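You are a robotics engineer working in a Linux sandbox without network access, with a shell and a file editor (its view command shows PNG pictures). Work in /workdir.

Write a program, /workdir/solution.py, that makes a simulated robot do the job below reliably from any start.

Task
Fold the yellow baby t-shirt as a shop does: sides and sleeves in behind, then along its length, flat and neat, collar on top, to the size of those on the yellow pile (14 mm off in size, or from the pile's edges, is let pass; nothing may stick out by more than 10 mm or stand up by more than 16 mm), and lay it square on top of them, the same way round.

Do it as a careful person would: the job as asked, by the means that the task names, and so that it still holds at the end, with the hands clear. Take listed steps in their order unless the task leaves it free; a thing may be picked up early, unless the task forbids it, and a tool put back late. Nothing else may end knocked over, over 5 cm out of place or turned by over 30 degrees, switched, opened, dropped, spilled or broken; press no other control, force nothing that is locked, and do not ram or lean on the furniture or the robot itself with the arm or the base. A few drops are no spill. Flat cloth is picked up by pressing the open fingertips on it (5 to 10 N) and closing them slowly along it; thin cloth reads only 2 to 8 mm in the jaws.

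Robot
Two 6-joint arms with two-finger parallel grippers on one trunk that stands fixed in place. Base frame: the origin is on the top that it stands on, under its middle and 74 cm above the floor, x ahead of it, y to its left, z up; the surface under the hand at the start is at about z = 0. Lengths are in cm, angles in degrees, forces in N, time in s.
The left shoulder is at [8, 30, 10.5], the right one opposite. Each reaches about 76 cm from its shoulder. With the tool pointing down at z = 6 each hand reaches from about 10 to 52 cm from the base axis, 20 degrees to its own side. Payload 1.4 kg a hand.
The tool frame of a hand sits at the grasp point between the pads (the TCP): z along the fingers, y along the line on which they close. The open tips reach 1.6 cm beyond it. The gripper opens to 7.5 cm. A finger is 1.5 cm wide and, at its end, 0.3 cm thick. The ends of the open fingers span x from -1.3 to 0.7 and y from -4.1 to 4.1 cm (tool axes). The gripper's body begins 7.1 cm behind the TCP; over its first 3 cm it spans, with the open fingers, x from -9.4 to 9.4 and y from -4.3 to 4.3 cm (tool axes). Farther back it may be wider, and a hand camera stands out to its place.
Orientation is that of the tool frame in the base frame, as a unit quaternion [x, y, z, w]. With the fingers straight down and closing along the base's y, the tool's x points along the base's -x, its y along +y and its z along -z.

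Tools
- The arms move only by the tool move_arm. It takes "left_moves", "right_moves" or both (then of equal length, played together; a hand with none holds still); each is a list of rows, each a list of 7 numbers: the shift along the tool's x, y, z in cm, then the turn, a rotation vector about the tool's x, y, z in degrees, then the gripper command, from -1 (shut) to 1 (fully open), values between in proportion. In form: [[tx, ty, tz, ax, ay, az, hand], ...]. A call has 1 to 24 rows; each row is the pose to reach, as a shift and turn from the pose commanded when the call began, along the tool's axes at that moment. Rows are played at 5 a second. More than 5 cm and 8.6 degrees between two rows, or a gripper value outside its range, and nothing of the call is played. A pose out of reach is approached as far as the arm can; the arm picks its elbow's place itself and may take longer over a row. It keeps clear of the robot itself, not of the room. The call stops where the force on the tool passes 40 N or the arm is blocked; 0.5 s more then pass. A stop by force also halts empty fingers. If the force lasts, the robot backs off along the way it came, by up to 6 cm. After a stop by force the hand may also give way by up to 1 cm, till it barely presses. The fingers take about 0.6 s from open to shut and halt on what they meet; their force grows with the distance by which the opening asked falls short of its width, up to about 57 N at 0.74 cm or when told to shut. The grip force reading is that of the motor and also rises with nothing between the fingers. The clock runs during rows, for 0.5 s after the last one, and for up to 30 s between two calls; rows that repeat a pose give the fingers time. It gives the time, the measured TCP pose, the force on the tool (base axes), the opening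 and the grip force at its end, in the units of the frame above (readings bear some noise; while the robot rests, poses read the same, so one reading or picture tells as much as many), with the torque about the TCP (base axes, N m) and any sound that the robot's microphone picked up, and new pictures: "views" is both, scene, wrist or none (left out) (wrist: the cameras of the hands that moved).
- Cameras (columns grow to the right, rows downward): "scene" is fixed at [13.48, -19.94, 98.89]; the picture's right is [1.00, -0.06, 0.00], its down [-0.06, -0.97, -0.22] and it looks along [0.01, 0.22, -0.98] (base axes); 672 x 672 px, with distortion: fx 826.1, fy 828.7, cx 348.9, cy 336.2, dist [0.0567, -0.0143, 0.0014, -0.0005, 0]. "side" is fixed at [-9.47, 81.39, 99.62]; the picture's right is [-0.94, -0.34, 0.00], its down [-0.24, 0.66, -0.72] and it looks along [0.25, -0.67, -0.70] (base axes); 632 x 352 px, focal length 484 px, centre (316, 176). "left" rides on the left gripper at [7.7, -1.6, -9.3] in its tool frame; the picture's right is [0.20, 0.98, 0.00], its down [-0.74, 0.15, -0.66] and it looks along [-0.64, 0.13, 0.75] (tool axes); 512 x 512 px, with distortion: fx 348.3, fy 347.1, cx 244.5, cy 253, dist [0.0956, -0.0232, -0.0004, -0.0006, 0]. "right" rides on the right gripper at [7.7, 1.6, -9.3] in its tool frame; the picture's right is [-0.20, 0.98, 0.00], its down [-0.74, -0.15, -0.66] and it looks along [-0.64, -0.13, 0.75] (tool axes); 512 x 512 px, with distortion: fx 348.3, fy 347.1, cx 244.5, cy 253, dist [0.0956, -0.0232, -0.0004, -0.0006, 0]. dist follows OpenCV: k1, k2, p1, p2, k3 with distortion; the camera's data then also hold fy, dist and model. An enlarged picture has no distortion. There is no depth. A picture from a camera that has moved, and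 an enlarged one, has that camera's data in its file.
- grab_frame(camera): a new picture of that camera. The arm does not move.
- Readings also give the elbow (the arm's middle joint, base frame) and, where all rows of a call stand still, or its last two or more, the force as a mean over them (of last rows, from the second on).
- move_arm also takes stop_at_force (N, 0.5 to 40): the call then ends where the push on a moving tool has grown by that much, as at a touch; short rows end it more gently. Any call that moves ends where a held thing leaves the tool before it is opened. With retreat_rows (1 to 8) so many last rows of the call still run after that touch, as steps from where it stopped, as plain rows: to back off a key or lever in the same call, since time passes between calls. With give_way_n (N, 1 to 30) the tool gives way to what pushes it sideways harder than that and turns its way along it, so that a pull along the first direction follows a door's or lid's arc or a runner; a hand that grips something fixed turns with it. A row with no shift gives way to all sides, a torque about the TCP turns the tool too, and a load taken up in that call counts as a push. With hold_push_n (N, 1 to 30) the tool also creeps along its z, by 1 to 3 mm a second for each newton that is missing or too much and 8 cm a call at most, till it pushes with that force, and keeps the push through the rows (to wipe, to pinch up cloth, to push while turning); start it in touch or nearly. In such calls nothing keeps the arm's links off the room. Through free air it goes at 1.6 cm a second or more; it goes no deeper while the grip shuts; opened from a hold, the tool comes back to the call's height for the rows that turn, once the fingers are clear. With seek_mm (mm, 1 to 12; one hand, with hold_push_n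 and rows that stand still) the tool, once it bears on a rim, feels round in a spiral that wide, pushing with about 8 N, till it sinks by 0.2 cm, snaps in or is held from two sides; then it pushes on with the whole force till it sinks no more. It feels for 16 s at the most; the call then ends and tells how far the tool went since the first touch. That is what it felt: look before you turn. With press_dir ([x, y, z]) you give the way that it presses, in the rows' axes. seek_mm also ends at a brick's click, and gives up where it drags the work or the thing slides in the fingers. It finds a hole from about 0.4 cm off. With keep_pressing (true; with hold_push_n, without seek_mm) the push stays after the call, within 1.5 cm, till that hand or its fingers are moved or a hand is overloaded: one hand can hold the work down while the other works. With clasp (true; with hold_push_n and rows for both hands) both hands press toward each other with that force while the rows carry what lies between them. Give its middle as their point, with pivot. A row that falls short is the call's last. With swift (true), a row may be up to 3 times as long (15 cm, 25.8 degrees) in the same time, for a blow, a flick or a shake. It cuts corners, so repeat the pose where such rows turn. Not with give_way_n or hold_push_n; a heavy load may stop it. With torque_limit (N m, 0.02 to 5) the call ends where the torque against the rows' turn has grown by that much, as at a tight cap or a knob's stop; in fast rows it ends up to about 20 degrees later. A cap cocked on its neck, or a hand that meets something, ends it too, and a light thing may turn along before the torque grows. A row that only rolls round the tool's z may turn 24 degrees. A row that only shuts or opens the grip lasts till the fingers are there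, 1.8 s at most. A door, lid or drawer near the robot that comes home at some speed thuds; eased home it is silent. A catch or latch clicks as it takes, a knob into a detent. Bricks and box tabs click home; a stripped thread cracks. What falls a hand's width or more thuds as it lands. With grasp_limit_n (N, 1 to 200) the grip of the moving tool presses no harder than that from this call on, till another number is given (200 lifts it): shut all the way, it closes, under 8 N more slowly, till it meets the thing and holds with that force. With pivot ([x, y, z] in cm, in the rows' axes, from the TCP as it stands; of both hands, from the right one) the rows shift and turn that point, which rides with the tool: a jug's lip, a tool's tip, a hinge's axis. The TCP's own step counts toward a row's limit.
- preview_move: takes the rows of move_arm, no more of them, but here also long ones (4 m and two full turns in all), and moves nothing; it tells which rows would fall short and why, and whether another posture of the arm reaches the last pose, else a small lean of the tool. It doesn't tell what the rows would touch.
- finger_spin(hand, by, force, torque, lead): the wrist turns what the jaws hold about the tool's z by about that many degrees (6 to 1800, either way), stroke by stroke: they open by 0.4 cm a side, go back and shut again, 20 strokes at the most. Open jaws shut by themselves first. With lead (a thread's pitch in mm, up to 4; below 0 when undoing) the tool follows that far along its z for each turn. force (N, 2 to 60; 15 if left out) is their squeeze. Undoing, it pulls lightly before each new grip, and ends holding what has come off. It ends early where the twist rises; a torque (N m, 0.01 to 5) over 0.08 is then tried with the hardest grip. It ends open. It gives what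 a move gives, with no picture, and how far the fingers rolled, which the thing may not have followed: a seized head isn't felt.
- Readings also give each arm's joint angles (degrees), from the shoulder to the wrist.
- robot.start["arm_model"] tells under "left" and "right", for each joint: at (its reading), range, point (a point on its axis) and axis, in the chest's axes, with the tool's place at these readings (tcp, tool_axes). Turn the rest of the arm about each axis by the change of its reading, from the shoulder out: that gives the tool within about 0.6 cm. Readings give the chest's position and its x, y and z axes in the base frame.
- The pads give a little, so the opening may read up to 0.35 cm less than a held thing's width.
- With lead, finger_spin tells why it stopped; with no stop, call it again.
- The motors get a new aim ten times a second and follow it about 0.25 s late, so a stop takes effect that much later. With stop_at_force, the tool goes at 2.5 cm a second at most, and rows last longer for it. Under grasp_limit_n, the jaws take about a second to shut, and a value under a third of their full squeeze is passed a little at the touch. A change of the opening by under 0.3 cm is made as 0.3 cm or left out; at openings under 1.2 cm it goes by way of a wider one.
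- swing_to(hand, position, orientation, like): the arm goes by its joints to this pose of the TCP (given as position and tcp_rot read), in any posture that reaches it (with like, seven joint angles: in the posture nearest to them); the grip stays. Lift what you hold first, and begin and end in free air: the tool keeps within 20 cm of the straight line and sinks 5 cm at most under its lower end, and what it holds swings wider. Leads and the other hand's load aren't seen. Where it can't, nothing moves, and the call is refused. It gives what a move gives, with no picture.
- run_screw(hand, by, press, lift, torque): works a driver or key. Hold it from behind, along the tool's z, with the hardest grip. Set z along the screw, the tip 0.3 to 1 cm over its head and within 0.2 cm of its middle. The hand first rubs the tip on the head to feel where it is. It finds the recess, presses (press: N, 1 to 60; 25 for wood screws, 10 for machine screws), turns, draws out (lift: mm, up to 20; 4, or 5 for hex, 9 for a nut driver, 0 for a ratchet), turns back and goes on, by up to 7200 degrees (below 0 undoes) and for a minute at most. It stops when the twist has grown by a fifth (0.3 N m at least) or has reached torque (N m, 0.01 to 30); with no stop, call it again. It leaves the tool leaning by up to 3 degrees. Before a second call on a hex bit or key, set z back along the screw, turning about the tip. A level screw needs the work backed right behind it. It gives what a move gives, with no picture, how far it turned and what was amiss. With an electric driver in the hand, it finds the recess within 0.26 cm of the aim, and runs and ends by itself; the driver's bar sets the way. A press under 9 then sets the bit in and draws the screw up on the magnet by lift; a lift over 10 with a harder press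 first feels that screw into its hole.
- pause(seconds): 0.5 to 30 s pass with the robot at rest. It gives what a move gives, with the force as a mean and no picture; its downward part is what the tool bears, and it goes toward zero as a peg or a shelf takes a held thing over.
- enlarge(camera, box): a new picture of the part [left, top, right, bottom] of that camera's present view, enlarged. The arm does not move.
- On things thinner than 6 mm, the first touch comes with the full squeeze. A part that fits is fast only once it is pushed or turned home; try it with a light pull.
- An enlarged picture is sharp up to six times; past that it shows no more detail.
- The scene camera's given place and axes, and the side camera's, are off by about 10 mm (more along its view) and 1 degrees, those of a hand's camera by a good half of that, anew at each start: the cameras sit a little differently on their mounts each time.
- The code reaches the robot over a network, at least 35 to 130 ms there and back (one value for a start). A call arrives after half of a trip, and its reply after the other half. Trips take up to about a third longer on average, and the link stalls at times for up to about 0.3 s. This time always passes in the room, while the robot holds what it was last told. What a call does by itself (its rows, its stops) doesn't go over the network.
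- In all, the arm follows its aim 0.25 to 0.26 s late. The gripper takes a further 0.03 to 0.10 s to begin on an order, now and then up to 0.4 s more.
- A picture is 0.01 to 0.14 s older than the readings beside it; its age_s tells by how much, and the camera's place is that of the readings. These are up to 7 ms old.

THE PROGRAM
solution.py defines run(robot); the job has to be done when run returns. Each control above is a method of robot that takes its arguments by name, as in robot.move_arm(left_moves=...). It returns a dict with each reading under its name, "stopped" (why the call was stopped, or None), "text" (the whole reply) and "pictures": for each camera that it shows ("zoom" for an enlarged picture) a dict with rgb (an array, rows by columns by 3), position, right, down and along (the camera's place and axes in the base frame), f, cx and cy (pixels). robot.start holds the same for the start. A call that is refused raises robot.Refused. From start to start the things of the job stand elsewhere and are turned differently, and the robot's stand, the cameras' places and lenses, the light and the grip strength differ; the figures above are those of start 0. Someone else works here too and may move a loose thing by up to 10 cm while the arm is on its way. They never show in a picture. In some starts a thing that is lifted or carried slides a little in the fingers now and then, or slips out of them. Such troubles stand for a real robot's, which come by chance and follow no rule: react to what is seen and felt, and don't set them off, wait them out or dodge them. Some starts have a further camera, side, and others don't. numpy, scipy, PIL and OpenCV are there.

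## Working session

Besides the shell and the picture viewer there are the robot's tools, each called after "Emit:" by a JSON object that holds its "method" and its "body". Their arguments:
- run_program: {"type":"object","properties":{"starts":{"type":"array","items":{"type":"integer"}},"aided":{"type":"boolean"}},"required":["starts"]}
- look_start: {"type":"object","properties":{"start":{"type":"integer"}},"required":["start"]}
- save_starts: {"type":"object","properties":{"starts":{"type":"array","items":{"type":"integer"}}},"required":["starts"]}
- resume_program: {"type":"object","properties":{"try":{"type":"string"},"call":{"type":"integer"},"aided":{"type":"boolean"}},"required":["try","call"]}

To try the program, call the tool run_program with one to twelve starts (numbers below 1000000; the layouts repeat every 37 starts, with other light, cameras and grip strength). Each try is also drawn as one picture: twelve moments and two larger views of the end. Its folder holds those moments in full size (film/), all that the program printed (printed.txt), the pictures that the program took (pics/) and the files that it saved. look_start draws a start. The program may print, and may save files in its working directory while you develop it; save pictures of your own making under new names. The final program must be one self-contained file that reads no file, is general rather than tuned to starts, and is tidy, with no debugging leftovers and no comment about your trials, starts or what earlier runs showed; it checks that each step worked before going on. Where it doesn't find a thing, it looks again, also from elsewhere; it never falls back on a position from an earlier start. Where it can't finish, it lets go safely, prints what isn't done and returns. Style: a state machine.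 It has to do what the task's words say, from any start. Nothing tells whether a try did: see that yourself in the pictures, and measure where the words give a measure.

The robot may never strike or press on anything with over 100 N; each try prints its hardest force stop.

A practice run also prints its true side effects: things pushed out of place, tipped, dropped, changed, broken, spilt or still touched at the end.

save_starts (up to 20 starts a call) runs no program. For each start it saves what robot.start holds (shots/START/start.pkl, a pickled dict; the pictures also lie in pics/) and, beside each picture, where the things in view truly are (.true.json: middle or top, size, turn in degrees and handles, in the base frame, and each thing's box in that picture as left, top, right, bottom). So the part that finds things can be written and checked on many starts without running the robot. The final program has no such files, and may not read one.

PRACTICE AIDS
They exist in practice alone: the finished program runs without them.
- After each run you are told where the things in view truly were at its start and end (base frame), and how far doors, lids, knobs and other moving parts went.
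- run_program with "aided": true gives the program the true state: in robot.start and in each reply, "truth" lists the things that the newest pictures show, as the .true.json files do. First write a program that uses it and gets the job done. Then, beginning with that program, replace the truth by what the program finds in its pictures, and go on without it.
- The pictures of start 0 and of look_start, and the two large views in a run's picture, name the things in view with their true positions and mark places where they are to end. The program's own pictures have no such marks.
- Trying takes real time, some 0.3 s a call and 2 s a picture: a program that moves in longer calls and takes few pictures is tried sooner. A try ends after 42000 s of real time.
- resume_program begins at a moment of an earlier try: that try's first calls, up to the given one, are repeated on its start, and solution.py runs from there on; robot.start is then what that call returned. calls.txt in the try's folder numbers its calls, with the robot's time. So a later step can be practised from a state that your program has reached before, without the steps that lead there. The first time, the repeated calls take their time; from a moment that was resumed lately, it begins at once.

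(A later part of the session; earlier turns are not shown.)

```bash
cd /workdir && cat src/hands.py && cat dev/j.py
```

```text
from vision import *

# ---------------------------------------------------------------- handling cloth

STEADY = (1, 1, 1)
EMPTY = .1
HOVER, PRESS = 2.2, -.8
WIDE = 7.5
PARK = np.array([15, 50, 14])
DIAMOND = np.array([[1, 0, 0], [0, 1, 0], [-1, 0, 0], [0, -1, 0]])


class Grip:
    """Where a hand takes the cloth: a point on its edge, the way into it, and how deep."""

    def __init__(self, point, inward, bite=2, opening=4, jaws=None, floor=0):
        self.point, self.inward, self.opening, self.floor = np.array(point), np.array(inward), opening, floor
        self.jaws = bearing(inward) if jaws is None else jaws
        self.spot = self.point + self.inward * (bite - opening / 2 if jaws is None else bite)
        self.held = self.point + self.inward * bite
        self.sweep = self.inward * opening / 4 * (jaws is None)

    def approach(self, hover=HOVER):
        """Stops high above the cloth, twice just over it for a look and a correction, and pressing on it."""
        over = Stop(at(self.spot, self.floor + hover), self.jaws, TOUCH, speed=14)
        return [Stop(at(self.spot, self.floor + 8), self.jaws), over, over,
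                Stop(at(self.spot, self.floor + PRESS), self.jaws, TOUCH, speed=9)]


def arc(start, end, jaws, rise, rest, swing=0, tilt=0, lean=0, roll=0):
    """Stops that carry a held edge over in a bow."""
    middle, way, radius = (start + end) / 2, unit(end - start), distance(start, end) / 2
    return [Stop(at(middle - way * radius * np.cos(np.pi * share) + swing * np.sin(np.pi * share),
                    .4 + (rest - .4) * share + rise * radius * np.sin(np.pi * share)),
                 jaws + roll * share, STEADY, lean - way * tilt * share, speed=14) for share in (.2, .4, .6, .8, 1)]


def leaving(stop, way):
    """Two stops that lead opened fingers off the cloth."""
    return [Stop(stop.tip + at(way, .3 * np.linalg.norm(way)), stop.jaws, STEADY, stop.lean, speed=10),
            Stop(stop.tip + at(1.7 * way, 6), stop.jaws, HOLD, .7 * stop.lean)]


def in_turn(grips, first, lean):
    """Approaches for two grips so close that only one hand at a time can stand upright."""
    paths = {}
    for hand, grip in grips.items():
        _, _, over, down = grip.approach(3.5)
        wait = Stop(at(grip.spot - 7 * grip.inward, grip.floor + 7), grip.jaws, HOLD, 30 * grip.inward)
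        aside = Stop(at(grip.spot + grip.sweep, grip.floor + 1.6), grip.jaws, STEADY, lean * grip.inward, speed=9)
        paths[hand] = [wait, over, down, aside, aside, aside] if hand == first else [wait] * 4 + [over, down]
    return paths


class Hands(Motion):
    """Looking, pinching and pressing."""

    def __init__(self, robot):
        super().__init__(robot)
        self.calibration = Calibration(robot.start["pictures"]["scene"])
        self.mount = {h: np.zeros(3) for h in HANDS}

    def park(self):
        """Both arms out to their sides, clear of the scene camera's view."""
        places = {h: PARK * [1, SIDE[h], 1] for h in HANDS}
        paths = {h: [Stop(at(self.aim[h], max(self.aim[h][2], 13)), self.aim[h][3] + 90, LOOSE, self.aim[h][4:] / 2),
                     Stop(places[h])] for h in HANDS if distance(self.aim[h][:3], places[h]) > 2}
        if paths:
            self.go(paths)

    def scene(self):
        view = self.calibration.view(self.robot.grab_frame(camera="scene")["pictures"]["scene"])
        for hand in HANDS:
            view.blank_balls(self.balls(hand, self.aim[hand])[6:], RADII[6:] + .5)
        return view

    def wrist(self, hand):
        """The view of a hand's camera after the last move, set right by the fingertips in it."""
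        view = View(self.reading.get("pictures", {}).get(hand) or self.robot.grab_frame(camera=hand)["pictures"][hand])
        error = mount_error(view, np.array(self.reading[hand + "_position"]),
                            Rotation.from_quat(self.reading[hand + "_tcp_rot"]), self.opening(hand))
        if error is not None:
            self.mount[hand] = error
        return view.moved(np.r_[self.mount[hand] @ view.axes, 0, 0, 0])

    def overlook(self, point):
        """The view of the nearer hand's camera from straight above a point."""
        hand, plans = "left" if point[1] > 0 else "right", []
        for turn in (90, -90, 130, -130):
            way = heading(self.arm[hand].radial(point) + turn)
            plan = self.plan({hand: [Stop(at(point - 3 * way, 18), bearing(way) + 90, STEADY, 34 * way - 10 * heading(self.arm[hand].radial(point)))]})
            downward = -tool_rotation(plan.nodes[hand][-1, 3:])[0].apply([-.64, 0, .75])[2]
            plans.append((plan.cost + 500 * (1 - downward), turn, plan))
        self.play(min(plans)[2], opening=WIDE, views="wrist")
        return self.wrist(hand)

    def offset(self, hand, shape):
        """How far the cloth near a hovering hand lies from where the scene picture had it."""
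        view, tip = self.wrist(hand).blank(self.pile, PILE_HALF + 1.5, PILE_HEIGHT + .5), self.tip(hand)
        doubt = 1.5 if shape.map.view.sees(tip + DIAMOND * 4) else 3
        _, shift, fit = register(view, tip, shape, 8, doubt)
        self.log('REG', hand, shift.round(1), round(fit, 2))
        return -shift if fit > .8 and np.linalg.norm(shift) < doubt else np.zeros(2)

    def confirm(self, shape):
        """Make sure that the cloth still lies where it was seen."""
        now = Map([self.scene()], shape.map.height)
        probes = shape.outline[shape.seen], shape.outward[shape.seen]
        inside, outside = (look_up(now.labels, probes[0] + depth * probes[1]) for depth in (-1.5, 1.5))
        before = look_up(shape.map.labels, probes[0] + 1.5 * probes[1])
        if np.mean((inside == TABLE) | ((outside == CLOTH) & (before == TABLE))) > .12:
            raise Trouble("the shirt has been moved")

    def take(self, plan, grips, shape):
        """Pinch at the plan's fourth stop, shifted to where the wrist cameras see the cloth."""
        self.play(plan, 1, opening=max(g.opening for g in grips.values()), views="wrist")
        self.confirm(shape)
        for hand in grips:
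            plan.nodes[hand][plan.done:, :2] += self.offset(hand, shape) + self.aim[hand][:2] - self.tip(hand)[:2]
        self.play(plan, 3)
        self.pinch(grips)

    def take_in_turn(self, plan, grips, first, shape=None):
        self.play(plan, 1, opening=grips[first].opening)
        if shape:
            self.confirm(shape)
        for hand, stop in ((first, 2), (OTHER[first], 5)):
            self.play(plan, stop)
            self.pinch({hand: grips[hand]})

    def pinch(self, grips):
        """Close pressing fingers along the cloth; where they stay empty, reach a little farther in."""
        for attempt in range(3):
            if attempt:
                self.shift({h: (0, 0, 0) for h in grips}, opening=max(g.opening for g in grips.values()))
                self.shift({h: at(.4 * g.inward - g.sweep, 3) for h, g in grips.items()}, rows=2)
                self.shift({h: at(.4 * g.inward, -3.1) for h, g in grips.items()}, rows=3)
            self.shift({h: at(g.sweep, 0) for h, g in grips.items()}, rows=2, opening=0, over=2)
            grips = {h: g for h, g in grips.items() if self.opening(h) < EMPTY}
            if not grips:
                return
        raise Trouble("the fingers do not get hold of the cloth")

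    def let_go(self, plan, opening=2):
        """Carry on to the last stop but two, open the fingers there, and lead them away."""
        self.play(plan, -3)
        self.shift({h: (0, 0, 0) for h in plan.nodes}, opening=opening)
        self.play(plan)

    def drag_plan(self, moves, height, high=8):
        """Open fingertips press on something and draw it along; moves are (start, end, jaws, turn)."""
        return self.plan({h: [Stop(at(start, height + high), jaws), Stop(at(start, height + 4), jaws, TOUCH, speed=14),
                              Stop(at(start, height), jaws, TOUCH, speed=9),
                              Stop(at(end, height), jaws + turn, TOUCH, speed=9),
                              Stop(at(end, height + high), jaws + turn, HOLD)]
                          for h, (start, end, jaws, turn) in moves.items()})

    def drag(self, start, end, height, turn=0):
        """Draw something along and turn it, with the hand and jaws' line that suit best."""
        plans = [self.drag_plan({h: (start, end, self.arm[h].radial(start) + way - turn / 2, turn)}, height)
                 for h in HANDS if distance(self.arm[h].base, start) < 55 for way in (90, 45, 0, -45)]
        if not plans:
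            raise Trouble("something lies out of reach")
        self.play(min(plans, key=lambda plan: plan.cost), opening=WIDE)

    def dab(self, frame, spots, floor, opening):
        """Press two fingertips down at each of some places given in a frame."""
        hand = min(HANDS, key=lambda h: abs(distance(self.arm[h].base, frame.origin) - 30))
        jaws = frame.angle + 90
        path = [Stop(at(frame.point(*spots[0]), floor + 8), jaws)]
        for spot in spots:
            path += [Stop(at(frame.point(*spot), floor + height), jaws, HOLD, speed=speed)
                     for height, speed in ((4, 22), (0, 14), (-.05, 1), (4, 22))]
        self.go({hand: path}, opening=opening)
"""dev harness round src/job.py"""
import sys,os,time,pickle,traceback; sys.path[:0]=['/workdir/src','/workdir/dev']
from job import *
import job,hands,vision
from h import variant,startno,Proxy,A
class DJ(Job):
    def __init__(s,robot,state=None):
        s.f=open('log.txt','w',buffering=1); s.t0=time.time(); s.n=0; s.keep=[]
        if not state: Job.__init__(s,Proxy(robot)); return
        s.robot=Proxy(robot); d=pickle.load(open(state if state[0]=='/' else '/workdir/runs/'+state+'.pkl','rb')); s.robot.calls=d.pop('calls'); s.robot.truth=d.pop('truth'); s.__dict__.update(d)
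    def log(s,*a): print(*a,file=s.f)
    def save(s,name):
        d={k:v for k,v in s.__dict__.items() if k not in('f','robot','t0','keep')}; d['reading']={k:v for k,v in s.reading.items() if k!='pictures'}
        pickle.dump(dict(d,calls=s.robot.calls,truth=s.robot.truth),open(name+'.pkl','wb'))
    def plan(s,paths):
        t=time.process_time(); p=super().plan(paths); s.last=p; return p
    def play(s,plan,*a,**k):
        if plan.done==0: s.log(f'  plan cost={plan.cost:.0f} clash={plan.clash:.1f}')
        super().play(plan,*a,**k)
    def send(s,nodes,**k):
        try: super().send(nodes,**k)
        finally:
            s.log(f"  #{s.robot.calls} t={s.reading['time_s']:.0f} w={time.time()-s.t0:.0f}",*[f"|{h[0]} {s.tip(h).round(1)} d={(s.tip(h)-s.aim[h][:3]).round(1)} {s.aim[h][3:].round()} o={s.opening(h)}" for h in nodes])
    def rejoined(s,nodes): s.log('DETOUR',[l[:150] for l in s.reading['text'].split('\n') if 'reach' in l]); return super().rejoined(nodes)
    def pinch(s,grips):
        c=s.robot.calls
        try: super().pinch(grips)
        finally: s.log('PINCH calls',s.robot.calls-c,*[(h[0],s.opening(h)) for h in grips])
    def offset(s,h,shape):
        o=super().offset(h,shape); s.log('OFFSET',h,o.round(2)); return o*getattr(s,'trust',1)
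    def things(s): t=s.robot.truth; return [] if not t else t['things'] if isinstance(t,dict) else t
    def find_pile(s):
        super().find_pile(); P=[x for x in s.things() if x['name'].startswith('folded')]; s.log('PILE',s.pile.origin.round(1),round(s.pile.angle%360),*[(x['centre'],x['yaw']+90) for x in P if x['centre'][2]>4])
    def find_shirt(s,*a,**k):
        sh=super().find_shirt(*a,**k); s.n+=1; v=sh.map.view; c=s.place.point(0,17) if s.place else sh.centre; s.picture(f'p{s.n:02d}',v,Frame(*((c,0) if sh.area>400 or not s.open_sides==[] or s.shape is None or sh.map.height<1 else (sh.centre,0))),26 if sh.map.height<1 else 15,sh.map.height,sh)
        x=[x for x in s.things() if x['name'].startswith('yellow baby')]; s.log('SHIRT',s.n,round(sh.area),*[f"top={t['top_z']} z={t['centre'][2]} open={t['lies_open']}" for t in x]); return sh
    def picture(s,name,v,F,half,z,sh=None,n=420):
        U,L=np.meshgrid(np.linspace(half,-half,n),np.linspace(half,-half,n),indexing='ij'); im=cv2.remap(v.rgb,v.pixels(np.dstack([F.point(L,U),np.full(U.shape,z)])).astype(np.float32),None,cv2.INTER_CUBIC)
        if sh is not None:
            for l in ((half-F.local(sh.outline[::4]))*n/2/half).astype(int): cv2.circle(im,tuple(int(x) for x in l),0,(255,0,0),-1)
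        cv2.imwrite(name+'.jpg',im[...,::-1])
    def recal(s): s.park(); s.calibration=Calibration(s.robot.grab_frame(camera='scene')['pictures']['scene'])
    def side(s,name,c,half=25):
        try: v=View(s.robot.grab_frame(camera='side')['pictures']['side'])
        except Exception: return
        m=v.pixels(A(c,float)); r=min(170,half*v.lens[0,0]/distance(c,v.position)); m=np.clip(m,r,A(v.rgb.shape[1::-1])-r)
        cv2.imwrite(name+'.jpg',cv2.resize(s.robot.enlarge(camera='side',box=[int(x) for x in(*(m-r),*(m+r))])['pictures']['zoom']['rgb'],(500,500))[...,::-1])
    def drive(s,first='survey',until=None,limit=30):
        state=getattr(s,first); errs=0
        for k in range(limit):
            name=state.__name__; s.log('STATE',name,'call',s.robot.calls); s.save(f'{name}_{s.robot.calls}')
            if name==until: break
            try: state=state()
            except Trouble as e:
                s.log('TROUBLE',e); print('TROUBLE',name,str(e)[:80]); errs+=1
                if errs>2: break
                try: s.shift({h:(0,0,0) for h in HANDS},opening=4)
                except Trouble: pass
            if state is None: break
    def rest(s):
        try: s.go({h:[Stop((40,30*SIDE[h],16),90,HOLD,(0,0))] for h in HANDS})
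        except Trouble: pass
```

```bash
cd /workdir && cat src/motion.py
```

```text
import copy
import re

import cv2
import numpy as np
from scipy import ndimage, optimize
from scipy.spatial.transform import Rotation

HANDS = ("left", "right")
SIDE = {"left": 1, "right": -1}
OTHER = {"left": "right", "right": "left"}
PILE_HALF, PILE_HEIGHT = np.array([8.15, 8.9]), 6


class Trouble(Exception):
    """A step did not go as it should."""


# ---------------------------------------------------------------- geometry

def heading(degrees):
    angle = np.radians(degrees)
    return np.stack([np.cos(angle), np.sin(angle)], -1)


def bearing(vector):
    vector = np.asarray(vector)
    return np.degrees(np.arctan2(vector[..., 1], vector[..., 0]))


def wrap(degrees, period=360):
    return (degrees + period / 2) % period - period / 2


def unit(vector):
    return np.asarray(vector) / max(np.linalg.norm(vector), 1e-9)


def at(point, height):
    return np.array([point[0], point[1], height], float)


def distance(a, b):
    return float(np.linalg.norm(np.subtract(a, b)))


class Frame:
    """Coordinates on the table: across to the left, and along toward the collar."""

    def __init__(self, origin, angle):
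        self.origin, self.angle = np.array(origin, float), float(angle)
        self.up, self.left = heading(angle), heading(angle + 90)

    def point(self, across, along):
        return self.origin + np.multiply.outer(across, self.left) + np.multiply.outer(along, self.up)

    def local(self, points):
        return (np.asarray(points) - self.origin) @ np.array([self.left, self.up]).T

    def shifted(self, across, along, turn=0):
        return Frame(self.point(across, along), self.angle + turn)

    def side(self, hand):
        """The sign of across on this hand's side."""
        return SIDE[hand] * np.sign(self.left[1])


# ---------------------------------------------------------------- arms

DOWN = Rotation.from_quat([0, 1, 0, 0])
TIP = np.array([0, 0, 1.6])
# Balls (x, y, z, radius) round the left hand, from its fingertips, in tool axes.
HAND_BALLS = np.array([[-.5, 3, -4.6, 2.5], [-.5, -3, -4.6, 2.5], [-7, 3.5, -9, 2.5], [-7, -3.5, -9, 2.5],
                       [-2.5, 0, -10, 4], [8.7, -1.8, -12.4, 1.6], [-4.6, 0, -17, 4.2]])
RADII = np.r_[HAND_BALLS[:, 3], 4, 5.2, 3.8, 3.8, 7, 4.5, 4.5, 5]
# Capsules (end, end, radius) round the left half of the robot's fixed parts.
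BODY = (((.8, 0, 0), (-.3, 0, 5.7), 5.4), ((-.3, 0, 5.7), (-9, 0, 39), 3.2),
        ((6, 30, 0), (6, 30, 11.8), 6.5), ((5.5, 23.6, 3.5), (5.5, 36.4, 3.5), 5.4))
FARTHEST_X = 55.5


def tool_rotation(turns):
    """Tool orientations from rows of (yaw, lean of the fingers along x, along y)."""
    yaw, along_x, along_y = np.radians(np.atleast_2d(turns)).T
    zero = 0 * yaw
    return (Rotation.from_rotvec(np.c_[along_y, -along_x, zero])
            * Rotation.from_rotvec(np.c_[zero, zero, yaw]) * DOWN)


def tool_turns(rotation):
    """The inverse of tool_rotation."""
    fingers = rotation.apply([0, 0, 1])
    lean = np.degrees(np.arccos(np.clip(-fingers[2], -1, 1))) * unit(fingers[:2])
    upright = (tool_rotation([0, *lean])[0] * DOWN.inv()).inv() * rotation
    return np.r_[bearing(-upright.apply([1, 0, 0])), lean]


def body_gap(balls):
    centres = balls[:, :9].copy()
    centres[..., 1] = np.abs(centres[..., 1])
    gap = np.inf
    for start, end, radius in BODY:
        axis = np.subtract(end, start)
        share = np.clip((centres - start) @ axis / (axis @ axis), 0, 1)
        apart = np.linalg.norm(centres - start - share[..., None] * axis, axis=-1)
        gap = np.minimum(gap, (apart - radius - RADII[:9]).min(-1))
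    return gap


def arm_gap(balls, others):
    squares = (balls ** 2).sum(-1)[..., None] + (others ** 2).sum(-1) - 2 * balls @ others.T
    return (np.sqrt(np.maximum(squares, 0)) - RADII[:, None] - RADII).min((-1, -2))


class Arm:
    """Closed-form kinematics of one arm."""

    def __init__(self, model, chest):
        joints = [0, 1, 3, 4, 5, 6]
        point, axis = np.array(model["point"]) + chest, np.array(model["axis"])
        axes = np.array(model["tool_axes"]).T
        tip = np.array(model["tcp"]) + chest + axes @ TIP
        wrist = point[6] + axis[6] * ((point[5] - point[6]) @ axis[6])
        self.range = np.array(model["range"])[joints]
        self.base = point[0][:2]
        self.wrist = axes.T @ (wrist - tip) * [1, 0, 1]
        chain = np.array([[distance(p[:2], self.base), p[2]] for p in (point[1], point[3], point[4], wrist)])
        self.shoulder, self.links = chain[0], np.linalg.norm(np.diff(chain, axis=0), axis=1)
        self.sign = np.round([axis[0][2], 1, 1, 1, axis[5][0], axis[6][2]])
        self.zero = np.zeros(6)
        self.zero = np.array(model["at"])[joints] - self.solve(tip, axes[None])[0][0]

    def radial(self, point):
        return bearing(np.asarray(point)[..., :2] - self.base)

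    def solve(self, tip, axes):
        """Joint angles, their least margin to a limit, and the balls round the arm."""
        upper, fore, last = self.links
        wrist = tip + axes @ self.wrist
        reach = np.linalg.norm(wrist[:, :2] - self.base, axis=1)
        out = (wrist[:, :2] - self.base) / reach[:, None]
        fingers = axes[:, :, 2]
        sideways = fingers[:, 1] * out[:, 0] - fingers[:, 0] * out[:, 1]
        pitch = np.arctan2(fingers[:, 2], (fingers[:, :2] * out).sum(1))
        pitch -= 2 * np.pi * (pitch > np.pi / 2)
        knuckle = np.c_[reach - last * np.cos(pitch), wrist[:, 2] - last * np.sin(pitch)]
        span = knuckle - self.shoulder
        cosine = ((span ** 2).sum(1) - upper ** 2 - fore ** 2) / (2 * upper * fore)
        bend = np.arccos(np.clip(cosine, -1, 1))
        rise = np.arctan2(span[:, 1], span[:, 0]) + np.arctan2(fore * np.sin(bend), upper + fore * np.cos(bend))
        normal = np.c_[-np.sin(pitch)[:, None] * out, np.cos(pitch)]
        roll = np.arctan2(-(axes[:, :, 1] * normal).sum(1), -(axes[:, :, 0] * normal).sum(1))
        angles = np.degrees(np.c_[np.arctan2(out[:, 1], out[:, 0]), -rise, bend, rise - bend - pitch,
                                  np.arcsin(np.clip(sideways, -1, 1)), roll]) * self.sign + self.zero
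        margin = np.minimum(angles - self.range[:, 0], self.range[:, 1] - angles).min(1)
        margin = np.minimum.reduce([margin, 300 * (.995 - np.abs(cosine)), 4 * (reach - 5)])
        elbow = self.shoulder + upper * np.c_[np.cos(rise), np.sin(rise)]
        shoulder, elbow, knuckle = (np.c_[self.base + p[:, :1] * out, p[:, 1]]
                                    for p in (0 * elbow + self.shoulder, elbow, knuckle))
        hand = tip + (axes @ (HAND_BALLS[:, :3] * [1, np.sign(self.base[1]), 1]).T).transpose(0, 2, 1)
        links = [wrist + 6 * normal, knuckle, .7 * knuckle + .3 * elbow, .4 * knuckle + .6 * elbow, elbow,
                 .7 * elbow + .3 * shoulder, .45 * elbow + .55 * shoulder, .2 * elbow + .8 * shoulder]
        return angles, margin, np.concatenate([hand, np.stack(links, 1)], 1)


# ---------------------------------------------------------------- planning and moving

# Weights on straying from the wished yaw, lean along the jaws' line, and lean across it.
FREE, LOOSE, HOLD, TOUCH = (0, .1, .1), (.1, .1, .1), (1, .4, .4), (4, 40, 4)
YAW_STEPS, LEAN_STEPS = np.arange(-180, 180, 15.), np.arange(-40, 41, 8.)
STRAYS = np.stack(np.meshgrid(YAW_STEPS, LEAN_STEPS, LEAN_STEPS, indexing="ij"), -1)


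class Stop:
    """A place on a hand's path: fingertips, the line the jaws close on, and the fingers' lean."""

    def __init__(self, tip, jaws=None, firm=FREE, lean=(0, 0), speed=22):
        self.tip, self.lean = np.array(tip, float), np.array(lean, float)
        self.jaws, self.firm, self.speed = jaws, firm, speed


class Plan:
    """Nodes (tip, yaw, lean) for each hand; marks are the nodes of the stops."""

    def __init__(self, nodes, speeds, marks, cost, clash):
        self.nodes, self.speeds, self.marks, self.cost, self.clash = nodes, speeds, marks, cost, clash
        self.done = 0

    @property
    def feasible(self):
        return self.clash < .8


class Motion:
    """Plans hand orientations that keep the arms clear, and plays the paths."""

    def __init__(self, robot):
        self.robot, self.reading = robot, robot.start
        chest = np.array(robot.start["chest position"])
        self.arm = {h: Arm(robot.start["arm_model"][h], chest) for h in HANDS}
        self.aim = {h: self.measured(h) for h in HANDS}
        self.grip = {h: self.opening(h) for h in HANDS}
        self.pile, self.pile_top = None, PILE_HEIGHT

    def tip(self, hand):
        rotation = Rotation.from_quat(self.reading[hand + "_tcp_rot"])
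        return np.array(self.reading[hand + "_position"]) + rotation.apply(TIP)

    def opening(self, hand):
        return self.reading[hand + "_opening"]

    def measured(self, hand):
        return np.r_[self.tip(hand), tool_turns(Rotation.from_quat(self.reading[hand + "_tcp_rot"]))]

    def balls(self, hand, node):
        return self.arm[hand].solve(node[:3], tool_rotation(node[3:]).as_matrix())[2][0]

    def plan(self, paths):
        """paths gives equally many stops for each hand that moves."""
        steps, marks = [], []
        for i in range(len(next(iter(paths.values())))):
            count = 1
            for hand, path in paths.items():
                way = distance(path[i].tip, path[i - 1].tip if i else self.aim[hand][:3])
                free = FREE in (path[i].firm, path[max(i - 1, 0)].firm)
                turn = 0 if free else abs(wrap(path[i].jaws - path[max(i - 1, 0)].jaws))
                count = max(count, int(np.ceil(max(way / 5, turn / 40))), 4 * (free and (i == 0 or way > 8)))
            steps.append(count)
            marks.append(sum(steps))
        wishes = {h: self.wishes(h, path, marks) for h, path in paths.items()}
        options = {h: [self.options(h, *node) for node in zip(*wishes[h])] for h in paths}
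        balls = {h: [self.balls(h, self.aim[h])] * marks[-1] if h not in paths else None for h in HANDS}
        best = None
        for first in paths:
            nodes, costs, trial = {}, {}, dict(balls)
            for hand in (first, OTHER[first], first) if len(paths) == 2 else (first,):
                nodes[hand], trial[hand], costs[hand] = self.search(
                    hand, wishes[hand][0], options[hand], trial[OTHER[hand]])
            cost, clash = sum(c[0] for c in costs.values()), max(c[1] for c in costs.values())
            if best is None or cost < best.cost:
                speeds = np.repeat([stop.speed for stop in paths[first]], steps)
                best = Plan(nodes, speeds, marks, cost, clash)
            if clash <= 0:
                break
        return best

    def wishes(self, hand, path, marks):
        """The wished node, and its weights, at each step of the path; free moves bow round the arm's foot."""
        arm, start, steps = self.arm[hand], self.aim[hand], np.arange(1, marks[-1] + 1)
        stops = np.array([np.r_[start[:3], start[4:]]] + [
            np.r_[s.tip, s.lean + np.clip(2 * (s.tip[2] - 13), 0, 50) * heading(arm.radial(s.tip))] for s in path])
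        nodes = np.array([np.interp(steps, [0] + marks, column) for column in stops.T]).T
        places, yaws, before = [0], [start[3]], None
        for stop, mark in zip(path, marks):
            if stop.jaws is not None or mark == marks[-1]:
                yaw = arm.radial(stop.tip) if stop.jaws is None else stop.jaws + 90
                held = before is not None and FREE not in (before.firm, stop.firm)
                places.append(mark)
                yaws.append(yaws[-1] + (wrap(stop.jaws - before.jaws) if held else wrap(yaw - yaws[-1], 180)))
                before = stop
        firm = np.array([FREE] + [stop.firm for stop in path])
        ahead = np.searchsorted(marks, steps) + 1
        weights = np.where(np.isin(steps, marks)[:, None], firm[ahead], np.minimum(firm[ahead], firm[ahead - 1]))
        reach = np.interp(steps, [0] + marks, np.linalg.norm(stops[:, :2] - arm.base, axis=1))
        turn = np.interp(steps, [0] + marks, arm.radial(stops))
        free = weights[:, 0] == 0
        nodes[free, :2] = (arm.base + reach[:, None] * heading(turn))[free]
        return np.insert(nodes, 3, np.interp(steps, places, yaws), axis=1), weights

    def options(self, hand, node, weights):
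        """Cost, clearance and balls of every orientation near the wished one."""
        strays = STRAYS.reshape(-1, 3)
        usable = np.flatnonzero(np.abs(wrap(strays[:, 0], 180)) <= (45 if weights[0] else 90))
        _, margin, balls = self.arm[hand].solve(node[:3], tool_rotation(node[3:] + strays[usable]).as_matrix())
        keep = margin >= min(-3, np.sort(margin)[-30])
        usable, strays, margin, balls = usable[keep], strays[usable[keep]], margin[keep], balls[keep]
        under = balls[:, 2:12, 2] - RADII[2:12]
        if self.pile is not None:
            beyond = np.abs(self.pile.local(balls[:, 2:12, :2])) - PILE_HALF
            beside = np.linalg.norm(np.maximum(beyond, 0), axis=-1) - RADII[2:12] - 2
            under = np.minimum(under, np.maximum(beside, under - self.pile_top - 1.5))
        gap = np.minimum.reduce([body_gap(balls), under.min(1) + .5, (margin - 2) / 2,
                                 FARTHEST_X - (balls[..., 0] + RADII).max(1) + 1.5])
        along = (strays[:, 1:] * heading(node[3] + strays[:, 0] + 90)).sum(1)
        across = (strays[:, 1:] ** 2).sum(1) - along ** 2
        cost = (weights[0] * (wrap(strays[:, 0], 180) / 20) ** 2 + (weights[1] * along ** 2 + weights[2] * across) / 400
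                + .1 * (wrap(node[3] + strays[:, 0] - self.arm[hand].radial(node)) / 90) ** 2)
        return usable, cost, gap, balls

    def search(self, hand, wishes, options, others):
        """The cheapest smooth chain of orientations, by dynamic programming."""
        yaw_change = np.abs(wrap(YAW_STEPS[:, None] - YAW_STEPS))
        lean_cost = ((LEAN_STEPS[:, None] - LEAN_STEPS) / 16) ** 2
        changes = ((yaw_change / 45) ** 2 + 1e4 * (yaw_change > 60), lean_cost, lean_cost)
        total = np.full(STRAYS.shape[:3], 1e6)
        total[tuple(np.array(total.shape) // 2)] = 0
        tables, gaps = [], []
        for k, (usable, cost, gap, balls) in enumerate(options):
            if others is not None:
                gap = np.minimum(gap, arm_gap(balls, others[k]) - .5)
            for axis, change in enumerate(changes):
                total = np.moveaxis((np.moveaxis(total, axis, -1)[..., None] + change).min(-2), -1, axis)
            own = np.full(total.size, 1e5)
            own[usable] = cost + 4 * np.maximum(0, 1.5 - gap) ** 2
            total = total + own.reshape(total.shape)
            tables.append(total)
            gaps.append(gap)
        nodes, balls, clash, onward = [], [], -np.inf, 0
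        for k in reversed(range(len(options))):
            best = np.argmin(tables[k] + onward)
            i, j, m = np.unravel_index(best, total.shape)
            onward = changes[0][i][:, None, None] + changes[1][j][:, None] + changes[2][m]
            option = min(np.searchsorted(options[k][0], best), len(gaps[k]) - 1)
            nodes.insert(0, wishes[k] + np.r_[0, 0, 0, STRAYS[i, j, m]])
            balls.insert(0, options[k][3][option])
            clash = max(clash, -gaps[k][option] if options[k][0][option] == best else 99)
        nodes = np.array([self.aim[hand]] + nodes)
        nodes[:, 3] = np.degrees(np.unwrap(np.radians(nodes[:, 3])))
        return nodes, balls, (total.min(), clash)

    def play(self, plan, upto=-1, **options):
        """Go on along a plan up to one of its stops."""
        if not plan.feasible:
            raise Trouble("no clear path for the arms")
        first, last = plan.done, plan.marks[upto]
        nodes = {h: np.vstack([self.aim[h], n[first + 1:last + 1]]) for h, n in plan.nodes.items()}
        for n in nodes.values():
            n[0, 3] = n[1, 3] + wrap(n[0, 3] - n[1, 3])
        rows = np.full(last - first, 1e-3)
        for n in nodes.values():
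            change = np.diff(n, axis=0)
            rows = np.maximum.reduce([rows, np.linalg.norm(change[:, :3], axis=1) * 5 / plan.speeds[first:last],
                                      np.linalg.norm(change[:, 3:], axis=1) / (22 if options.get("swift") else 7.5)])
        clock = np.r_[0, np.cumsum(rows)]
        ends = clock[[0] + [m - first for m in plan.marks if first < m <= last]]
        times = np.concatenate([np.linspace(a, b, int(np.ceil(b - a)) + 1)[1:] for a, b in zip(ends, ends[1:])])
        plan.done = last
        self.send({h: np.array([np.interp(times, clock, c) for c in n.T]).T for h, n in nodes.items()}, **options)

    def go(self, paths, **options):
        self.play(self.plan(paths), **options)

    def shift(self, shifts, rows=1, **options):
        """A short straight move with the orientation kept."""
        self.send({h: self.aim[h] + np.linspace(0, np.r_[by, 0, 0, 0], rows + 1)[1:] for h, by in shifts.items()},
                  **options)

    def send(self, nodes, opening=None, over=1, views="none", **options):
        """Play nodes as rows; the jaws go to the opening over the first rows."""
        detours = 0
        while count := len(next(iter(nodes.values()))):
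            moves, grips = {}, {}
            for hand, n in nodes.items():
                n, back = n[:24], tool_rotation(self.aim[hand][3:])[0].inv()
                rotation = tool_rotation(n[:, 3:])
                shift = back.apply(n[:, :3] - rotation.apply(TIP) - self.aim[hand][:3]) + TIP
                grips[hand] = np.interp(np.arange(len(n)) + 1, [0, over],
                                        [self.grip[hand], self.grip[hand] if opening is None else opening])
                moves[hand + "_moves"] = np.c_[shift, (back * rotation).as_rotvec(degrees=True),
                                               np.clip(grips[hand] / 3.75 - 1, -1, 1)].tolist()
            try:
                self.reading = self.robot.move_arm(**moves, **options, views=views if count <= 24 else "none")
            except self.robot.Refused as refusal:
                raise Trouble(f"move refused: {refusal}")
            short = re.search(r"out of reach[^\n]*?row (\d+)", self.reading["text"])
            for hand, n in nodes.items():
                self.aim[hand] = self.measured(hand) if short or self.reading["stopped"] else n[:24][-1].copy()
                self.grip[hand] = grips[hand][-1]
            if self.reading["stopped"]:
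                raise Trouble(self.reading["stopped"])
            if not short:
                nodes = {h: n[24:] for h, n in nodes.items()}
                continue
            detours, row = detours + 1, int(short.group(1))
            if row >= count and all(distance(self.tip(h), n[-1, :3]) < 1.5 for h, n in nodes.items()):
                return
            if detours > 3:
                raise Trouble("a pose is out of reach")
            nodes = self.rejoined({h: n[min(row + 1, count - 1):] for h, n in nodes.items()})

    def rejoined(self, nodes):
        """Nodes with rows put before them that lead there from the present pose."""
        steps = {}
        for hand, n in nodes.items():
            self.aim[hand][3] = n[0, 3] + wrap(self.aim[hand][3] - n[0, 3])
            steps[hand] = n[0] - self.aim[hand]
        rows = 1 + int(max(max(np.linalg.norm(s[:3]) / 3, np.linalg.norm(s[3:]) / 7) for s in steps.values()))
        return {h: np.vstack([np.linspace(self.aim[h], n[0], rows + 1)[1:], n[1:]]) for h, n in nodes.items()}
```

```bash
cd /workdir && cat src/vision.py; ls runs | tail -3
```

```text
from motion import *

# ---------------------------------------------------------------- pictures

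UNSEEN, TABLE, CLOTH, OTHER_THING, GREY = range(5)
FINGER_POINT = np.array([.6, .15, 1.6])
CLOTH_HEIGHT = .4


def colour_labels(rgb):
    """Sort pixels by their hue, with the wood of the table as the colour reference."""
    smooth = cv2.GaussianBlur(rgb.astype(np.float32), (0, 0), 1)
    red, green, blue = np.log(smooth + 4).transpose(2, 0, 1)
    cold, warm = green - red, green - blue
    dim = smooth.max(2) < .42 * np.percentile(smooth.max(2), 75)
    off_wood = cold + .45 * warm + .075
    wood = ~dim & (cold < -.1) & (warm > .1) & (warm < .55) & (np.abs(off_wood) < .13)
    wood_warm = .3
    if wood.mean() > .05:
        off_wood, wood_warm = off_wood - np.median(off_wood[wood]), np.median(warm[wood])
    labels = np.full(cold.shape, OTHER_THING, np.uint8)
    labels[(warm > .05) & (off_wood > -.08) & ((off_wood < .065) | (cold < -.14))] = TABLE
    labels[(np.hypot(cold, warm) < .13) | dim] = GREY
    labels[(warm > .37 + wood_warm / 2) & (off_wood > .1) & (cold < -.06) & (smooth.max(2) > 30)] = CLOTH
    return labels


class View:
    """A picture with its camera."""

    def __init__(self, picture):
        self.rgb, self.position = picture["rgb"], np.array(picture["position"], float)
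        self.axes = np.array([picture["right"], picture["down"], picture["along"]], float)
        self.lens = np.array([[picture["f"], 0, picture["cx"]], [0, picture.get("fy", picture["f"]), picture["cy"]],
                              [0, 0, 1]], float)
        self.dist = np.array(picture.get("dist", np.zeros(5)), float)
        self.labels = colour_labels(self.rgb)

    def moved(self, change, pivot=None):
        """The view with its camera shifted (cm) and turned (degrees) about a point."""
        other, turn = copy.copy(self), Rotation.from_rotvec(change[3:], degrees=True)
        pivot = self.position if pivot is None else pivot
        other.position, other.axes = pivot + turn.apply(self.position - pivot) + change[:3], turn.apply(self.axes)
        return other

    def blank(self, frame, half, height):
        """Leave out what a box standing on the table covers in the picture."""
        steps = np.linspace(-1, 1, 9)
        across, along, up = (a.ravel() for a in np.meshgrid(steps * half[0], steps * half[1], (0, height)))
        points = np.c_[frame.point(across, along), up]
        points = points[(points - self.position) @ self.axes[2] > 2]
        if len(points):
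            hull = cv2.convexHull(np.clip(self.pixels(points), -2000, 2000).astype(np.int32))
            cv2.fillConvexPoly(self.labels, hull, GREY)
        return self

    def blank_balls(self, centres, radii):
        for centre, radius in zip(centres, radii):
            depth = (centre - self.position) @ self.axes[2]
            if depth > radius:
                cv2.circle(self.labels, np.clip(self.pixels(centre), -5000, 5000).astype(int).tolist(),
                           int(self.lens[0, 0] * radius / depth), GREY, -1)

    def sees(self, points):
        pixels = self.pixels(points)
        return np.all((pixels > 0) & (pixels < self.rgb.shape[1::-1]))

    def pixels(self, points):
        local = (points - self.position) @ self.axes.T
        flat = local[..., :2] / np.maximum(local[..., 2:], 1e-3)
        square = np.minimum((flat ** 2).sum(-1, keepdims=True), 2)
        flat = flat * (1 + self.dist[0] * square + self.dist[1] * square ** 2)
        return flat * np.diag(self.lens)[:2] + self.lens[:2, 2]

    def rays(self, pixels):
        flat = cv2.undistortPoints(np.array(pixels, float).reshape(-1, 1, 2), self.lens, self.dist)[:, 0]
        return np.c_[flat, np.ones(len(flat))]

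    def ground(self, rays, height):
        """Where rays meet a level plane."""
        rays = rays @ self.axes
        return self.position[:2] + rays[:, :2] * (height - self.position[2]) / np.minimum(rays[:, 2:], -.05)


def footprint():
    """Points and outward normals on the outlines of the robot's pole foot and arm plates."""
    marks = [(*at(5.2 * way - [.1, 0], .6), *way) for way in heading(np.arange(-110, 111, 10))]
    for sign in (1, -1):
        for end in (9.96, -9.96):
            marks += [(6 + x, sign * 30 + end, .2, 0, np.sign(end)) for x in np.linspace(-2.5, 2.5, 9)]
            marks += [(6 + 3.4 * x, sign * 30 + share * end, .2, x, 0)
                      for x in (1, -1) for share in np.linspace(.55, .9, 6)]
    marks = np.array(marks)
    return marks[:, :3], np.c_[marks[:, 3:], np.zeros(len(marks))]


class Calibration:
    """The scene camera's true place, told by where the robot's own feet show in its picture."""

    def __init__(self, picture):
        given = View(picture)
        grey = ndimage.binary_closing(given.labels == GREY, iterations=4, border_value=1)
        self.gap = np.where(grey, .5 - ndimage.distance_transform_edt(grey), ndimage.distance_transform_edt(~grey) - .5)
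        marks, normals = footprint()
        shifts = np.stack(np.meshgrid(*[np.arange(-6, 6.1, .3)] * 2, [0]), -1).reshape(-1, 1, 3)

        def on_edge(view, points):
            return (self.gaps(view, points + .8 * normals) > 0) & (self.gaps(view, points - .8 * normals) < 0)

        self.change = np.r_[shifts[np.argmax(on_edge(given, marks - shifts).sum(1)), 0], 0, 0, 0]
        for _ in range(3):
            shown = marks[on_edge(given.moved(self.change), marks)]
            self.change = optimize.least_squares(lambda change: np.r_[
                np.arcsinh(self.gaps(given.moved(change), shown)) / 2, change / [1.2, 1.2, 3, 1.2, 1.2, 1.2]],
                self.change).x

    def gaps(self, view, points):
        """Pixels from the edge of something grey, below zero on it."""
        pixels = np.moveaxis(view.pixels(points)[..., ::-1], -1, 0)
        return ndimage.map_coordinates(self.gap, pixels, order=1)

    def view(self, picture):
        return View(picture).moved(self.change)


def fingertip_pixel(view, expected):
    """The point of the dark finger that reaches up into a wrist picture near the expected pixel."""
    left, top = np.maximum(np.round(expected).astype(int) - [45, 45], 0)
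    patch = cv2.GaussianBlur(view.rgb[top:top + 130, left:left + 90].max(2), (0, 0), 1)
    dark = patch < (np.percentile(patch[:40], 30) + np.percentile(patch[90:], 15)) / 2
    parts = ndimage.label(dark)[0]
    rows, columns = np.nonzero(parts == np.argmax(np.bincount(parts[-1], minlength=2)[1:]) + 1)
    if len(rows) < 400 or rows.min() < 3:
        return None
    return np.array([left + columns[rows <= rows.min() + 2].mean(), top + rows.min()])


def mount_error(view, position, rotation, opening):
    """How far a wrist camera sits from its given place, in its own axes, told by the fingertips."""
    tips = position + rotation.apply((FINGER_POINT + [0, opening / 2, 0]) * [[1, 1, 1], [1, -1, 1]])
    seen = [fingertip_pixel(view, pixel) for pixel in view.pixels(tips)]
    if any(pixel is None for pixel in seen):
        return None
    fit = optimize.least_squares(lambda shift: np.r_[
        (view.pixels(tips - shift @ view.axes) - seen).ravel() / 2, shift / .6], np.zeros(3))
    return fit.x if fit.cost < 15 else None


# ---------------------------------------------------------------- the table from above

CELL = .2
GRID = np.stack(np.meshgrid(np.arange(-8, 64, CELL), np.arange(-68, 68, CELL), indexing="ij"), -1)


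def cells(points):
    return np.moveaxis((np.asarray(points)[..., :2] - GRID[0, 0]) / CELL, -1, 0)


def look_up(grid, points, order=0):
    return ndimage.map_coordinates(grid, cells(points), order=order, mode="nearest")


def disc(radius):
    return cv2.getStructuringElement(cv2.MORPH_ELLIPSE, (2 * round(radius / CELL) + 1,) * 2)


def grown(mask, radius):
    return cv2.dilate(mask.astype(np.uint8), disc(radius)) > 0


def shrunk(mask, radius):
    return ~grown(~mask, radius)


class Map:
    """Labels and colours on a level plane; each view fills in what is still hidden."""

    def __init__(self, views, height=CLOTH_HEIGHT):
        self.height, self.labels = height, np.full(GRID.shape[:2], UNSEEN, np.uint8)
        self.rgb, self.view = np.zeros((*GRID.shape[:2], 3), np.uint8), views[0]
        for view in views:
            self.add(view)

    def add(self, view):
        points = np.dstack([GRID, np.full(GRID.shape[:2], self.height)])
        pixels = view.pixels(points).astype(np.float32)
        labels = cv2.remap(view.labels, pixels, None, cv2.INTER_NEAREST)
        labels[np.linalg.norm(GRID - view.position[:2], axis=-1) > 2.2 * (view.position[2] - self.height)] = UNSEEN
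        hidden = grown(shrunk(np.isin(self.labels, (UNSEEN, GREY)), 2.5), 3)
        fill = (self.labels == UNSEEN) | (hidden & ~np.isin(labels, (UNSEEN, GREY)))
        self.labels[fill] = labels[fill]
        self.rgb[fill] = cv2.remap(view.rgb, pixels, None, cv2.INTER_LINEAR)[fill]

    def far_edge(self):
        """How far ahead the table is seen to end; endless where the picture ends first."""
        middle = self.labels[:, np.abs(GRID[0, :, 1]) < 20]
        seen, top = (middle != UNSEEN).mean(1), np.isin(middle, (TABLE, CLOTH)).mean(1)
        beyond = (GRID[:, 0, 0] > 35) & (seen > .2) & (top < .3 * seen)
        return GRID[np.argmax(beyond), 0, 0] if beyond.any() else np.inf

    def shapes(self):
        """The pieces of yellow cloth, largest first; a print on them counts as cloth."""
        cloth = grown(shrunk(self.labels == CLOTH, .2), .2)
        plain = grown(shrunk((self.labels == TABLE) & ~grown(cloth, .2), .4), .6)
        if not cloth.any():
            return []
        plain |= self.rgb.max(2) < .6 * np.median(self.rgb.max(2)[cloth])
        parts, count = ndimage.label(~plain & ~cloth)
        small = np.bincount(parts.ravel()) * CELL ** 2 < 70
        prints = small[parts] & shrunk(grown(cloth, 4), 4)
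        parts, count = ndimage.label(ndimage.binary_fill_holes(cloth | grown(shrunk(prints, .2), .4) & ~plain))
        areas = np.bincount(parts.ravel()) * CELL ** 2
        return [Shape(parts == i, self) for i in np.argsort(-areas[1:]) + 1 if areas[i] > 60]


class Shape:
    """One piece of cloth on a map."""

    def __init__(self, mask, table):
        self.mask, self.map = mask, table
        self.area, self.centre = mask.sum() * CELL ** 2, GRID[mask].mean(0)
        self.gap = cv2.GaussianBlur(CELL * np.where(mask, .5 - ndimage.distance_transform_edt(mask),
                                                    ndimage.distance_transform_edt(~mask) - .5), (0, 0), 1)
        contour = max(cv2.findContours(mask.astype(np.uint8), cv2.RETR_EXTERNAL, cv2.CHAIN_APPROX_NONE)[0], key=len)
        ring = ndimage.gaussian_filter1d(GRID[contour[:, 0, 1], contour[:, 0, 0]], 1.5, axis=0, mode="wrap")
        along = np.r_[0, np.cumsum(np.linalg.norm(np.diff(ring, axis=0), axis=1))]
        ring = np.array([np.interp(np.arange(0, along[-1], .25), along, column) for column in ring.T]).T
        tangent = bearing(np.roll(ring, -2, 0) - np.roll(ring, 2, 0))
        self.outward = heading(tangent - 90)
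        self.outline = ring + CELL / 2 * self.outward
        self.hidden = grown(shrunk(np.isin(table.labels, (UNSEEN, GREY)) & ~mask, .6), 1.2)
        self.seen = ~look_up(self.hidden, self.outline)

    def gaps(self, points):
        """Distance outside the outline; below zero inside."""
        return look_up(self.gap, points, 1)

    def farthest(self, direction):
        return self.outline[np.argmax(self.outline @ direction)]

    def edge(self, start, direction):
        """Where a line from inside leaves the cloth."""
        line = start + np.arange(0, 30, .05)[:, None] * direction
        inside = np.flatnonzero(self.gaps(line) < 0)
        return line[inside[-1] if len(inside) else 0]

    def reach(self, frame, sign, low, high):
        """How far out the cloth goes to one side of a frame, between two places along it."""
        across, along = frame.local(self.outline).T
        return (sign * across[(along > low) & (along < high)]).max(initial=0)

    def top(self):
        """The top of a stack, without the sides that the camera sees below it."""
        eye = self.map.view.position
        foot = GRID + (eye[:2] - GRID) * (self.map.height - 1) / (eye[2] - 1)
        mask = self.mask & look_up(self.mask | self.hidden, foot)
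        return Shape(mask, self.map) if mask.sum() > .3 * self.mask.sum() else self

    def print_frame(self):
        """Where the print shows, and which way is up by it: the duck sits above blue waves."""
        red, green, blue = np.log(self.map.rgb + 4.).transpose(2, 0, 1)
        spots = shrunk(self.mask, .4) & (green > np.median(green[self.mask]) - .5)
        pale = spots & (green - blue < .45 * np.median((green - blue)[self.mask]))
        white = shrunk(pale & (green > np.median(green[self.mask]) + .08), .2)
        waves = pale & (green < np.median(green[self.mask]) + .05) & (red - green < .04) & ~grown(white, .6)
        if white.sum() * CELL ** 2 < .5:
            return None
        centre = GRID[white].mean(0)
        below = GRID[waves].mean(0) if waves.sum() * CELL ** 2 > .3 else self.centre
        return Frame(centre, bearing(centre - below))

    def straight_run(self, start, step, longest=10):
        """How far the outline goes on straight from one of its points."""
        points = np.take(self.outline, start + step * np.arange(2, 4 * longest + 1), axis=0, mode="wrap")
        for count in range(4, len(points)):
            if np.abs((points[:count] - points[0]) @ heading(bearing(points[count] - points[0]) + 90)).max() > .5:
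                break
        return (count + 2) / 4

    def cuffs(self):
        """Corners with a stitch line along a short end and a long straight side: (score, corner, end, side)."""
        ring, shade = self.outline, np.log(self.map.rgb[..., :2].sum(2) + 10.)
        bend = wrap(bearing(np.roll(ring, -6, 0) - ring) - bearing(ring - np.roll(ring, 6, 0)))
        found = []
        for i in np.flatnonzero((bend == ndimage.maximum_filter1d(bend, 11, mode="wrap")) & (bend > 40) & self.seen):
            for step in (1, -1):
                end, side = (unit(ring[(i + far) % len(ring)] - ring[(i + near) % len(ring)])
                             for near, far in ((2 * step, 9 * step), (-2 * step, -14 * step)))
                inward = heading(bearing(end) + 90 * step)
                depths, runs = np.meshgrid(np.arange(.5, 2.6, .1), np.arange(.4, 2.2, .2))
                valley = 0
                for skew in (-.25, 0, .25):
                    spots = (ring[(i + 2 * step) % len(ring)] + runs[..., None] * end
                             + (depths + skew * (runs - 1.3))[..., None] * inward)
                    profile = look_up(shade, spots, 1)
                    dips = np.minimum(profile[:, :-8], profile[:, 8:]) - profile[:, 4:-4]
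                    valley = max(valley, np.percentile(dips, 25, axis=0).max())
                score = ((.2 + min(valley / .06, 1)) * (min(self.straight_run(i, -step), 8) / 8) ** 2
                         * (1 if self.straight_run(i, step) < 9 else .3) * (1 if abs(end @ side) < .6 else .3))
                found.append((score, ring[i], end, side))
        return found

    def both_cuffs(self, frame):
        """The likeliest cuff far out on each side of a frame, its left one first."""
        found, pair = self.cuffs(), []
        for sign in (1, -1):
            widest = (sign * frame.local(self.outline)[:, 0]).max()
            pair.append(max(found, key=lambda c: (c[0] + .1) * np.exp((sign * frame.local(c[1])[0] - widest) / 4)))
        return pair


# ---------------------------------------------------------------- fitting outlines

class Pattern:
    """A symmetric outline, from named edges of its left half that run from the hem to the collar."""

    def __init__(self, *edges):
        points, normals, names = [], [], []
        for name, start, end in edges:
            count = max(2, round(distance(start, end) / .8))
            points += list(np.linspace(start, end, 2 * count + 1)[1::2])
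            normals += [heading(bearing(np.subtract(end, start)) - 90)] * count
            names += [name] * count
        self.points, self.normals = (np.vstack([half, np.multiply(half, [-1, 1])]) for half in (points, normals))
        self.names = np.array(names * 2)

    def misses(self, shape, frame):
        """How far each point of the pattern lies outside the cloth."""
        return shape.gaps(frame.point(*self.points.T))

    def fit(self, shape, angles=np.arange(0, 360, 10), trusted=None, side=0):
        """The frame in which the pattern, or its trusted edges, best matches the cloth."""
        use = np.isin(self.names, trusted or self.names) & (side * self.points[:, 0] >= -5)
        points, normals = self.points[use], self.normals[use]
        shifts = np.stack(np.meshgrid(*[np.arange(-12, 12.1, 1.2)] * 2), -1).reshape(-1, 1, 2)
        trials = []
        for angle in angles:
            frame = Frame(shape.centre, angle)
            frame = Frame(frame.point(*-self.points.mean(0)), angle)
            outer, inner = (frame.point(*(points + depth * normals)[::2].T) + shifts for depth in (1, -1))
            miss = np.abs(look_up(shape.gap, outer) - 1) + np.abs(look_up(shape.gap, inner) + 1)
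            cost = np.where(look_up(shape.hidden, outer), 2, np.minimum(miss, 4)).mean(1)
            trials.append((cost.min(), *(frame.origin + shifts[np.argmin(cost), 0]), angle))

        def misses(pose):
            spots = Frame(pose[:2], pose[2]).point(*points.T)
            return np.r_[np.where(look_up(shape.hidden, spots), .6, shape.gaps(spots)), (pose - guess) / 30]

        fits = []
        for _, *guess in sorted(trials)[:3]:
            pose = np.array(guess)
            for scale in (1, .4):
                fit = optimize.least_squares(misses, pose, loss="cauchy", f_scale=scale, x_scale=[1, 1, 4])
                pose = fit.x
            fits.append((fit.cost, *pose))
        _, x, y, angle = min(fits)
        return Frame((x, y), angle)

    def share(self, shape, frame, names=None, side=0, within=1.3):
        """The share of the visible points of some edges that lie on the outline."""
        use = np.isin(self.names, names or self.names) & (side * self.points[:, 0] >= 0)
        use &= ~look_up(shape.hidden, frame.point(*self.points.T))
        return np.mean(np.abs(self.misses(shape, frame)[use]) < within) if use.any() else 0


def register(view, tip, shape, reach, search):
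    """Lay a wrist view over a shape: the corrected view, its shift at the fingertips, and how well it fits."""
    height = shape.map.height
    cloth = ndimage.binary_fill_holes(cv2.morphologyEx((view.labels == CLOTH).astype(np.uint8), cv2.MORPH_OPEN,
                                                       np.ones((5, 5), np.uint8)))
    bare = cv2.erode(((view.labels != GREY) & ~cloth).astype(np.uint8), np.ones((7, 7), np.uint8)) > 0
    edge = cloth & ~ndimage.binary_erosion(cloth, border_value=1) & ndimage.binary_dilation(bare, iterations=7)
    lattice = np.zeros_like(cloth)
    lattice[4::9, 4::9] = True

    def rays_of(mask, every=1):
        pixels = np.argwhere(mask)[::every, ::-1]
        rays = view.rays(pixels) if len(pixels) else np.zeros((0, 3))
        return rays[np.linalg.norm(view.ground(rays, height) - tip[:2], axis=1) < reach]

    edges, inside, outside = rays_of(edge, 3), rays_of(cloth & lattice), rays_of(bare & lattice)
    if len(edges) < 20:
        return view, np.zeros(2), 0
    shifts = np.stack(np.meshgrid(*[np.arange(-search, search + .1, .5)] * 2), -1).reshape(-1, 1, 2)
    cost = .01 * (shifts[:, 0] ** 2).sum(1) / search
    for rays, low, high, sign in ((edges, -1.5, 1.5, 1), (inside, 0, 1.5, 1), (outside, -1.5, 0, 1)):
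        if len(rays):
            spots = view.ground(rays, height) + shifts
            miss = np.abs(np.clip(look_up(shape.gap, spots), low, high))
            cost = cost + np.where(look_up(shape.hidden, spots), .4 * (low < 0 < high), miss).mean(1)
    change = np.r_[shifts[np.argmin(cost), 0], 0, 0, 0, 0]
    guess, spread = change.copy(), np.array([1, 1, .4, 3, 3, 3])
    edges = edges[~look_up(shape.hidden, view.moved(change, tip).ground(edges, height))]
    if len(edges) < 20:
        return view, np.zeros(2), 0
    weights = np.sqrt(40 / len(edges))

    def misses(change):
        return shape.gaps(view.moved(change, tip).ground(edges, height))

    for scale in (.8, .3):
        change = optimize.least_squares(lambda c: np.r_[
            weights * np.sign(misses(c)) * np.sqrt(np.log1p((misses(c) / scale) ** 2)), (c - guess) / spread],
            change, x_scale=spread).x
    return view.moved(change, tip), change[:2], np.mean(np.abs(misses(change)) < .4)
079_start33
079_start36
079_start7
```

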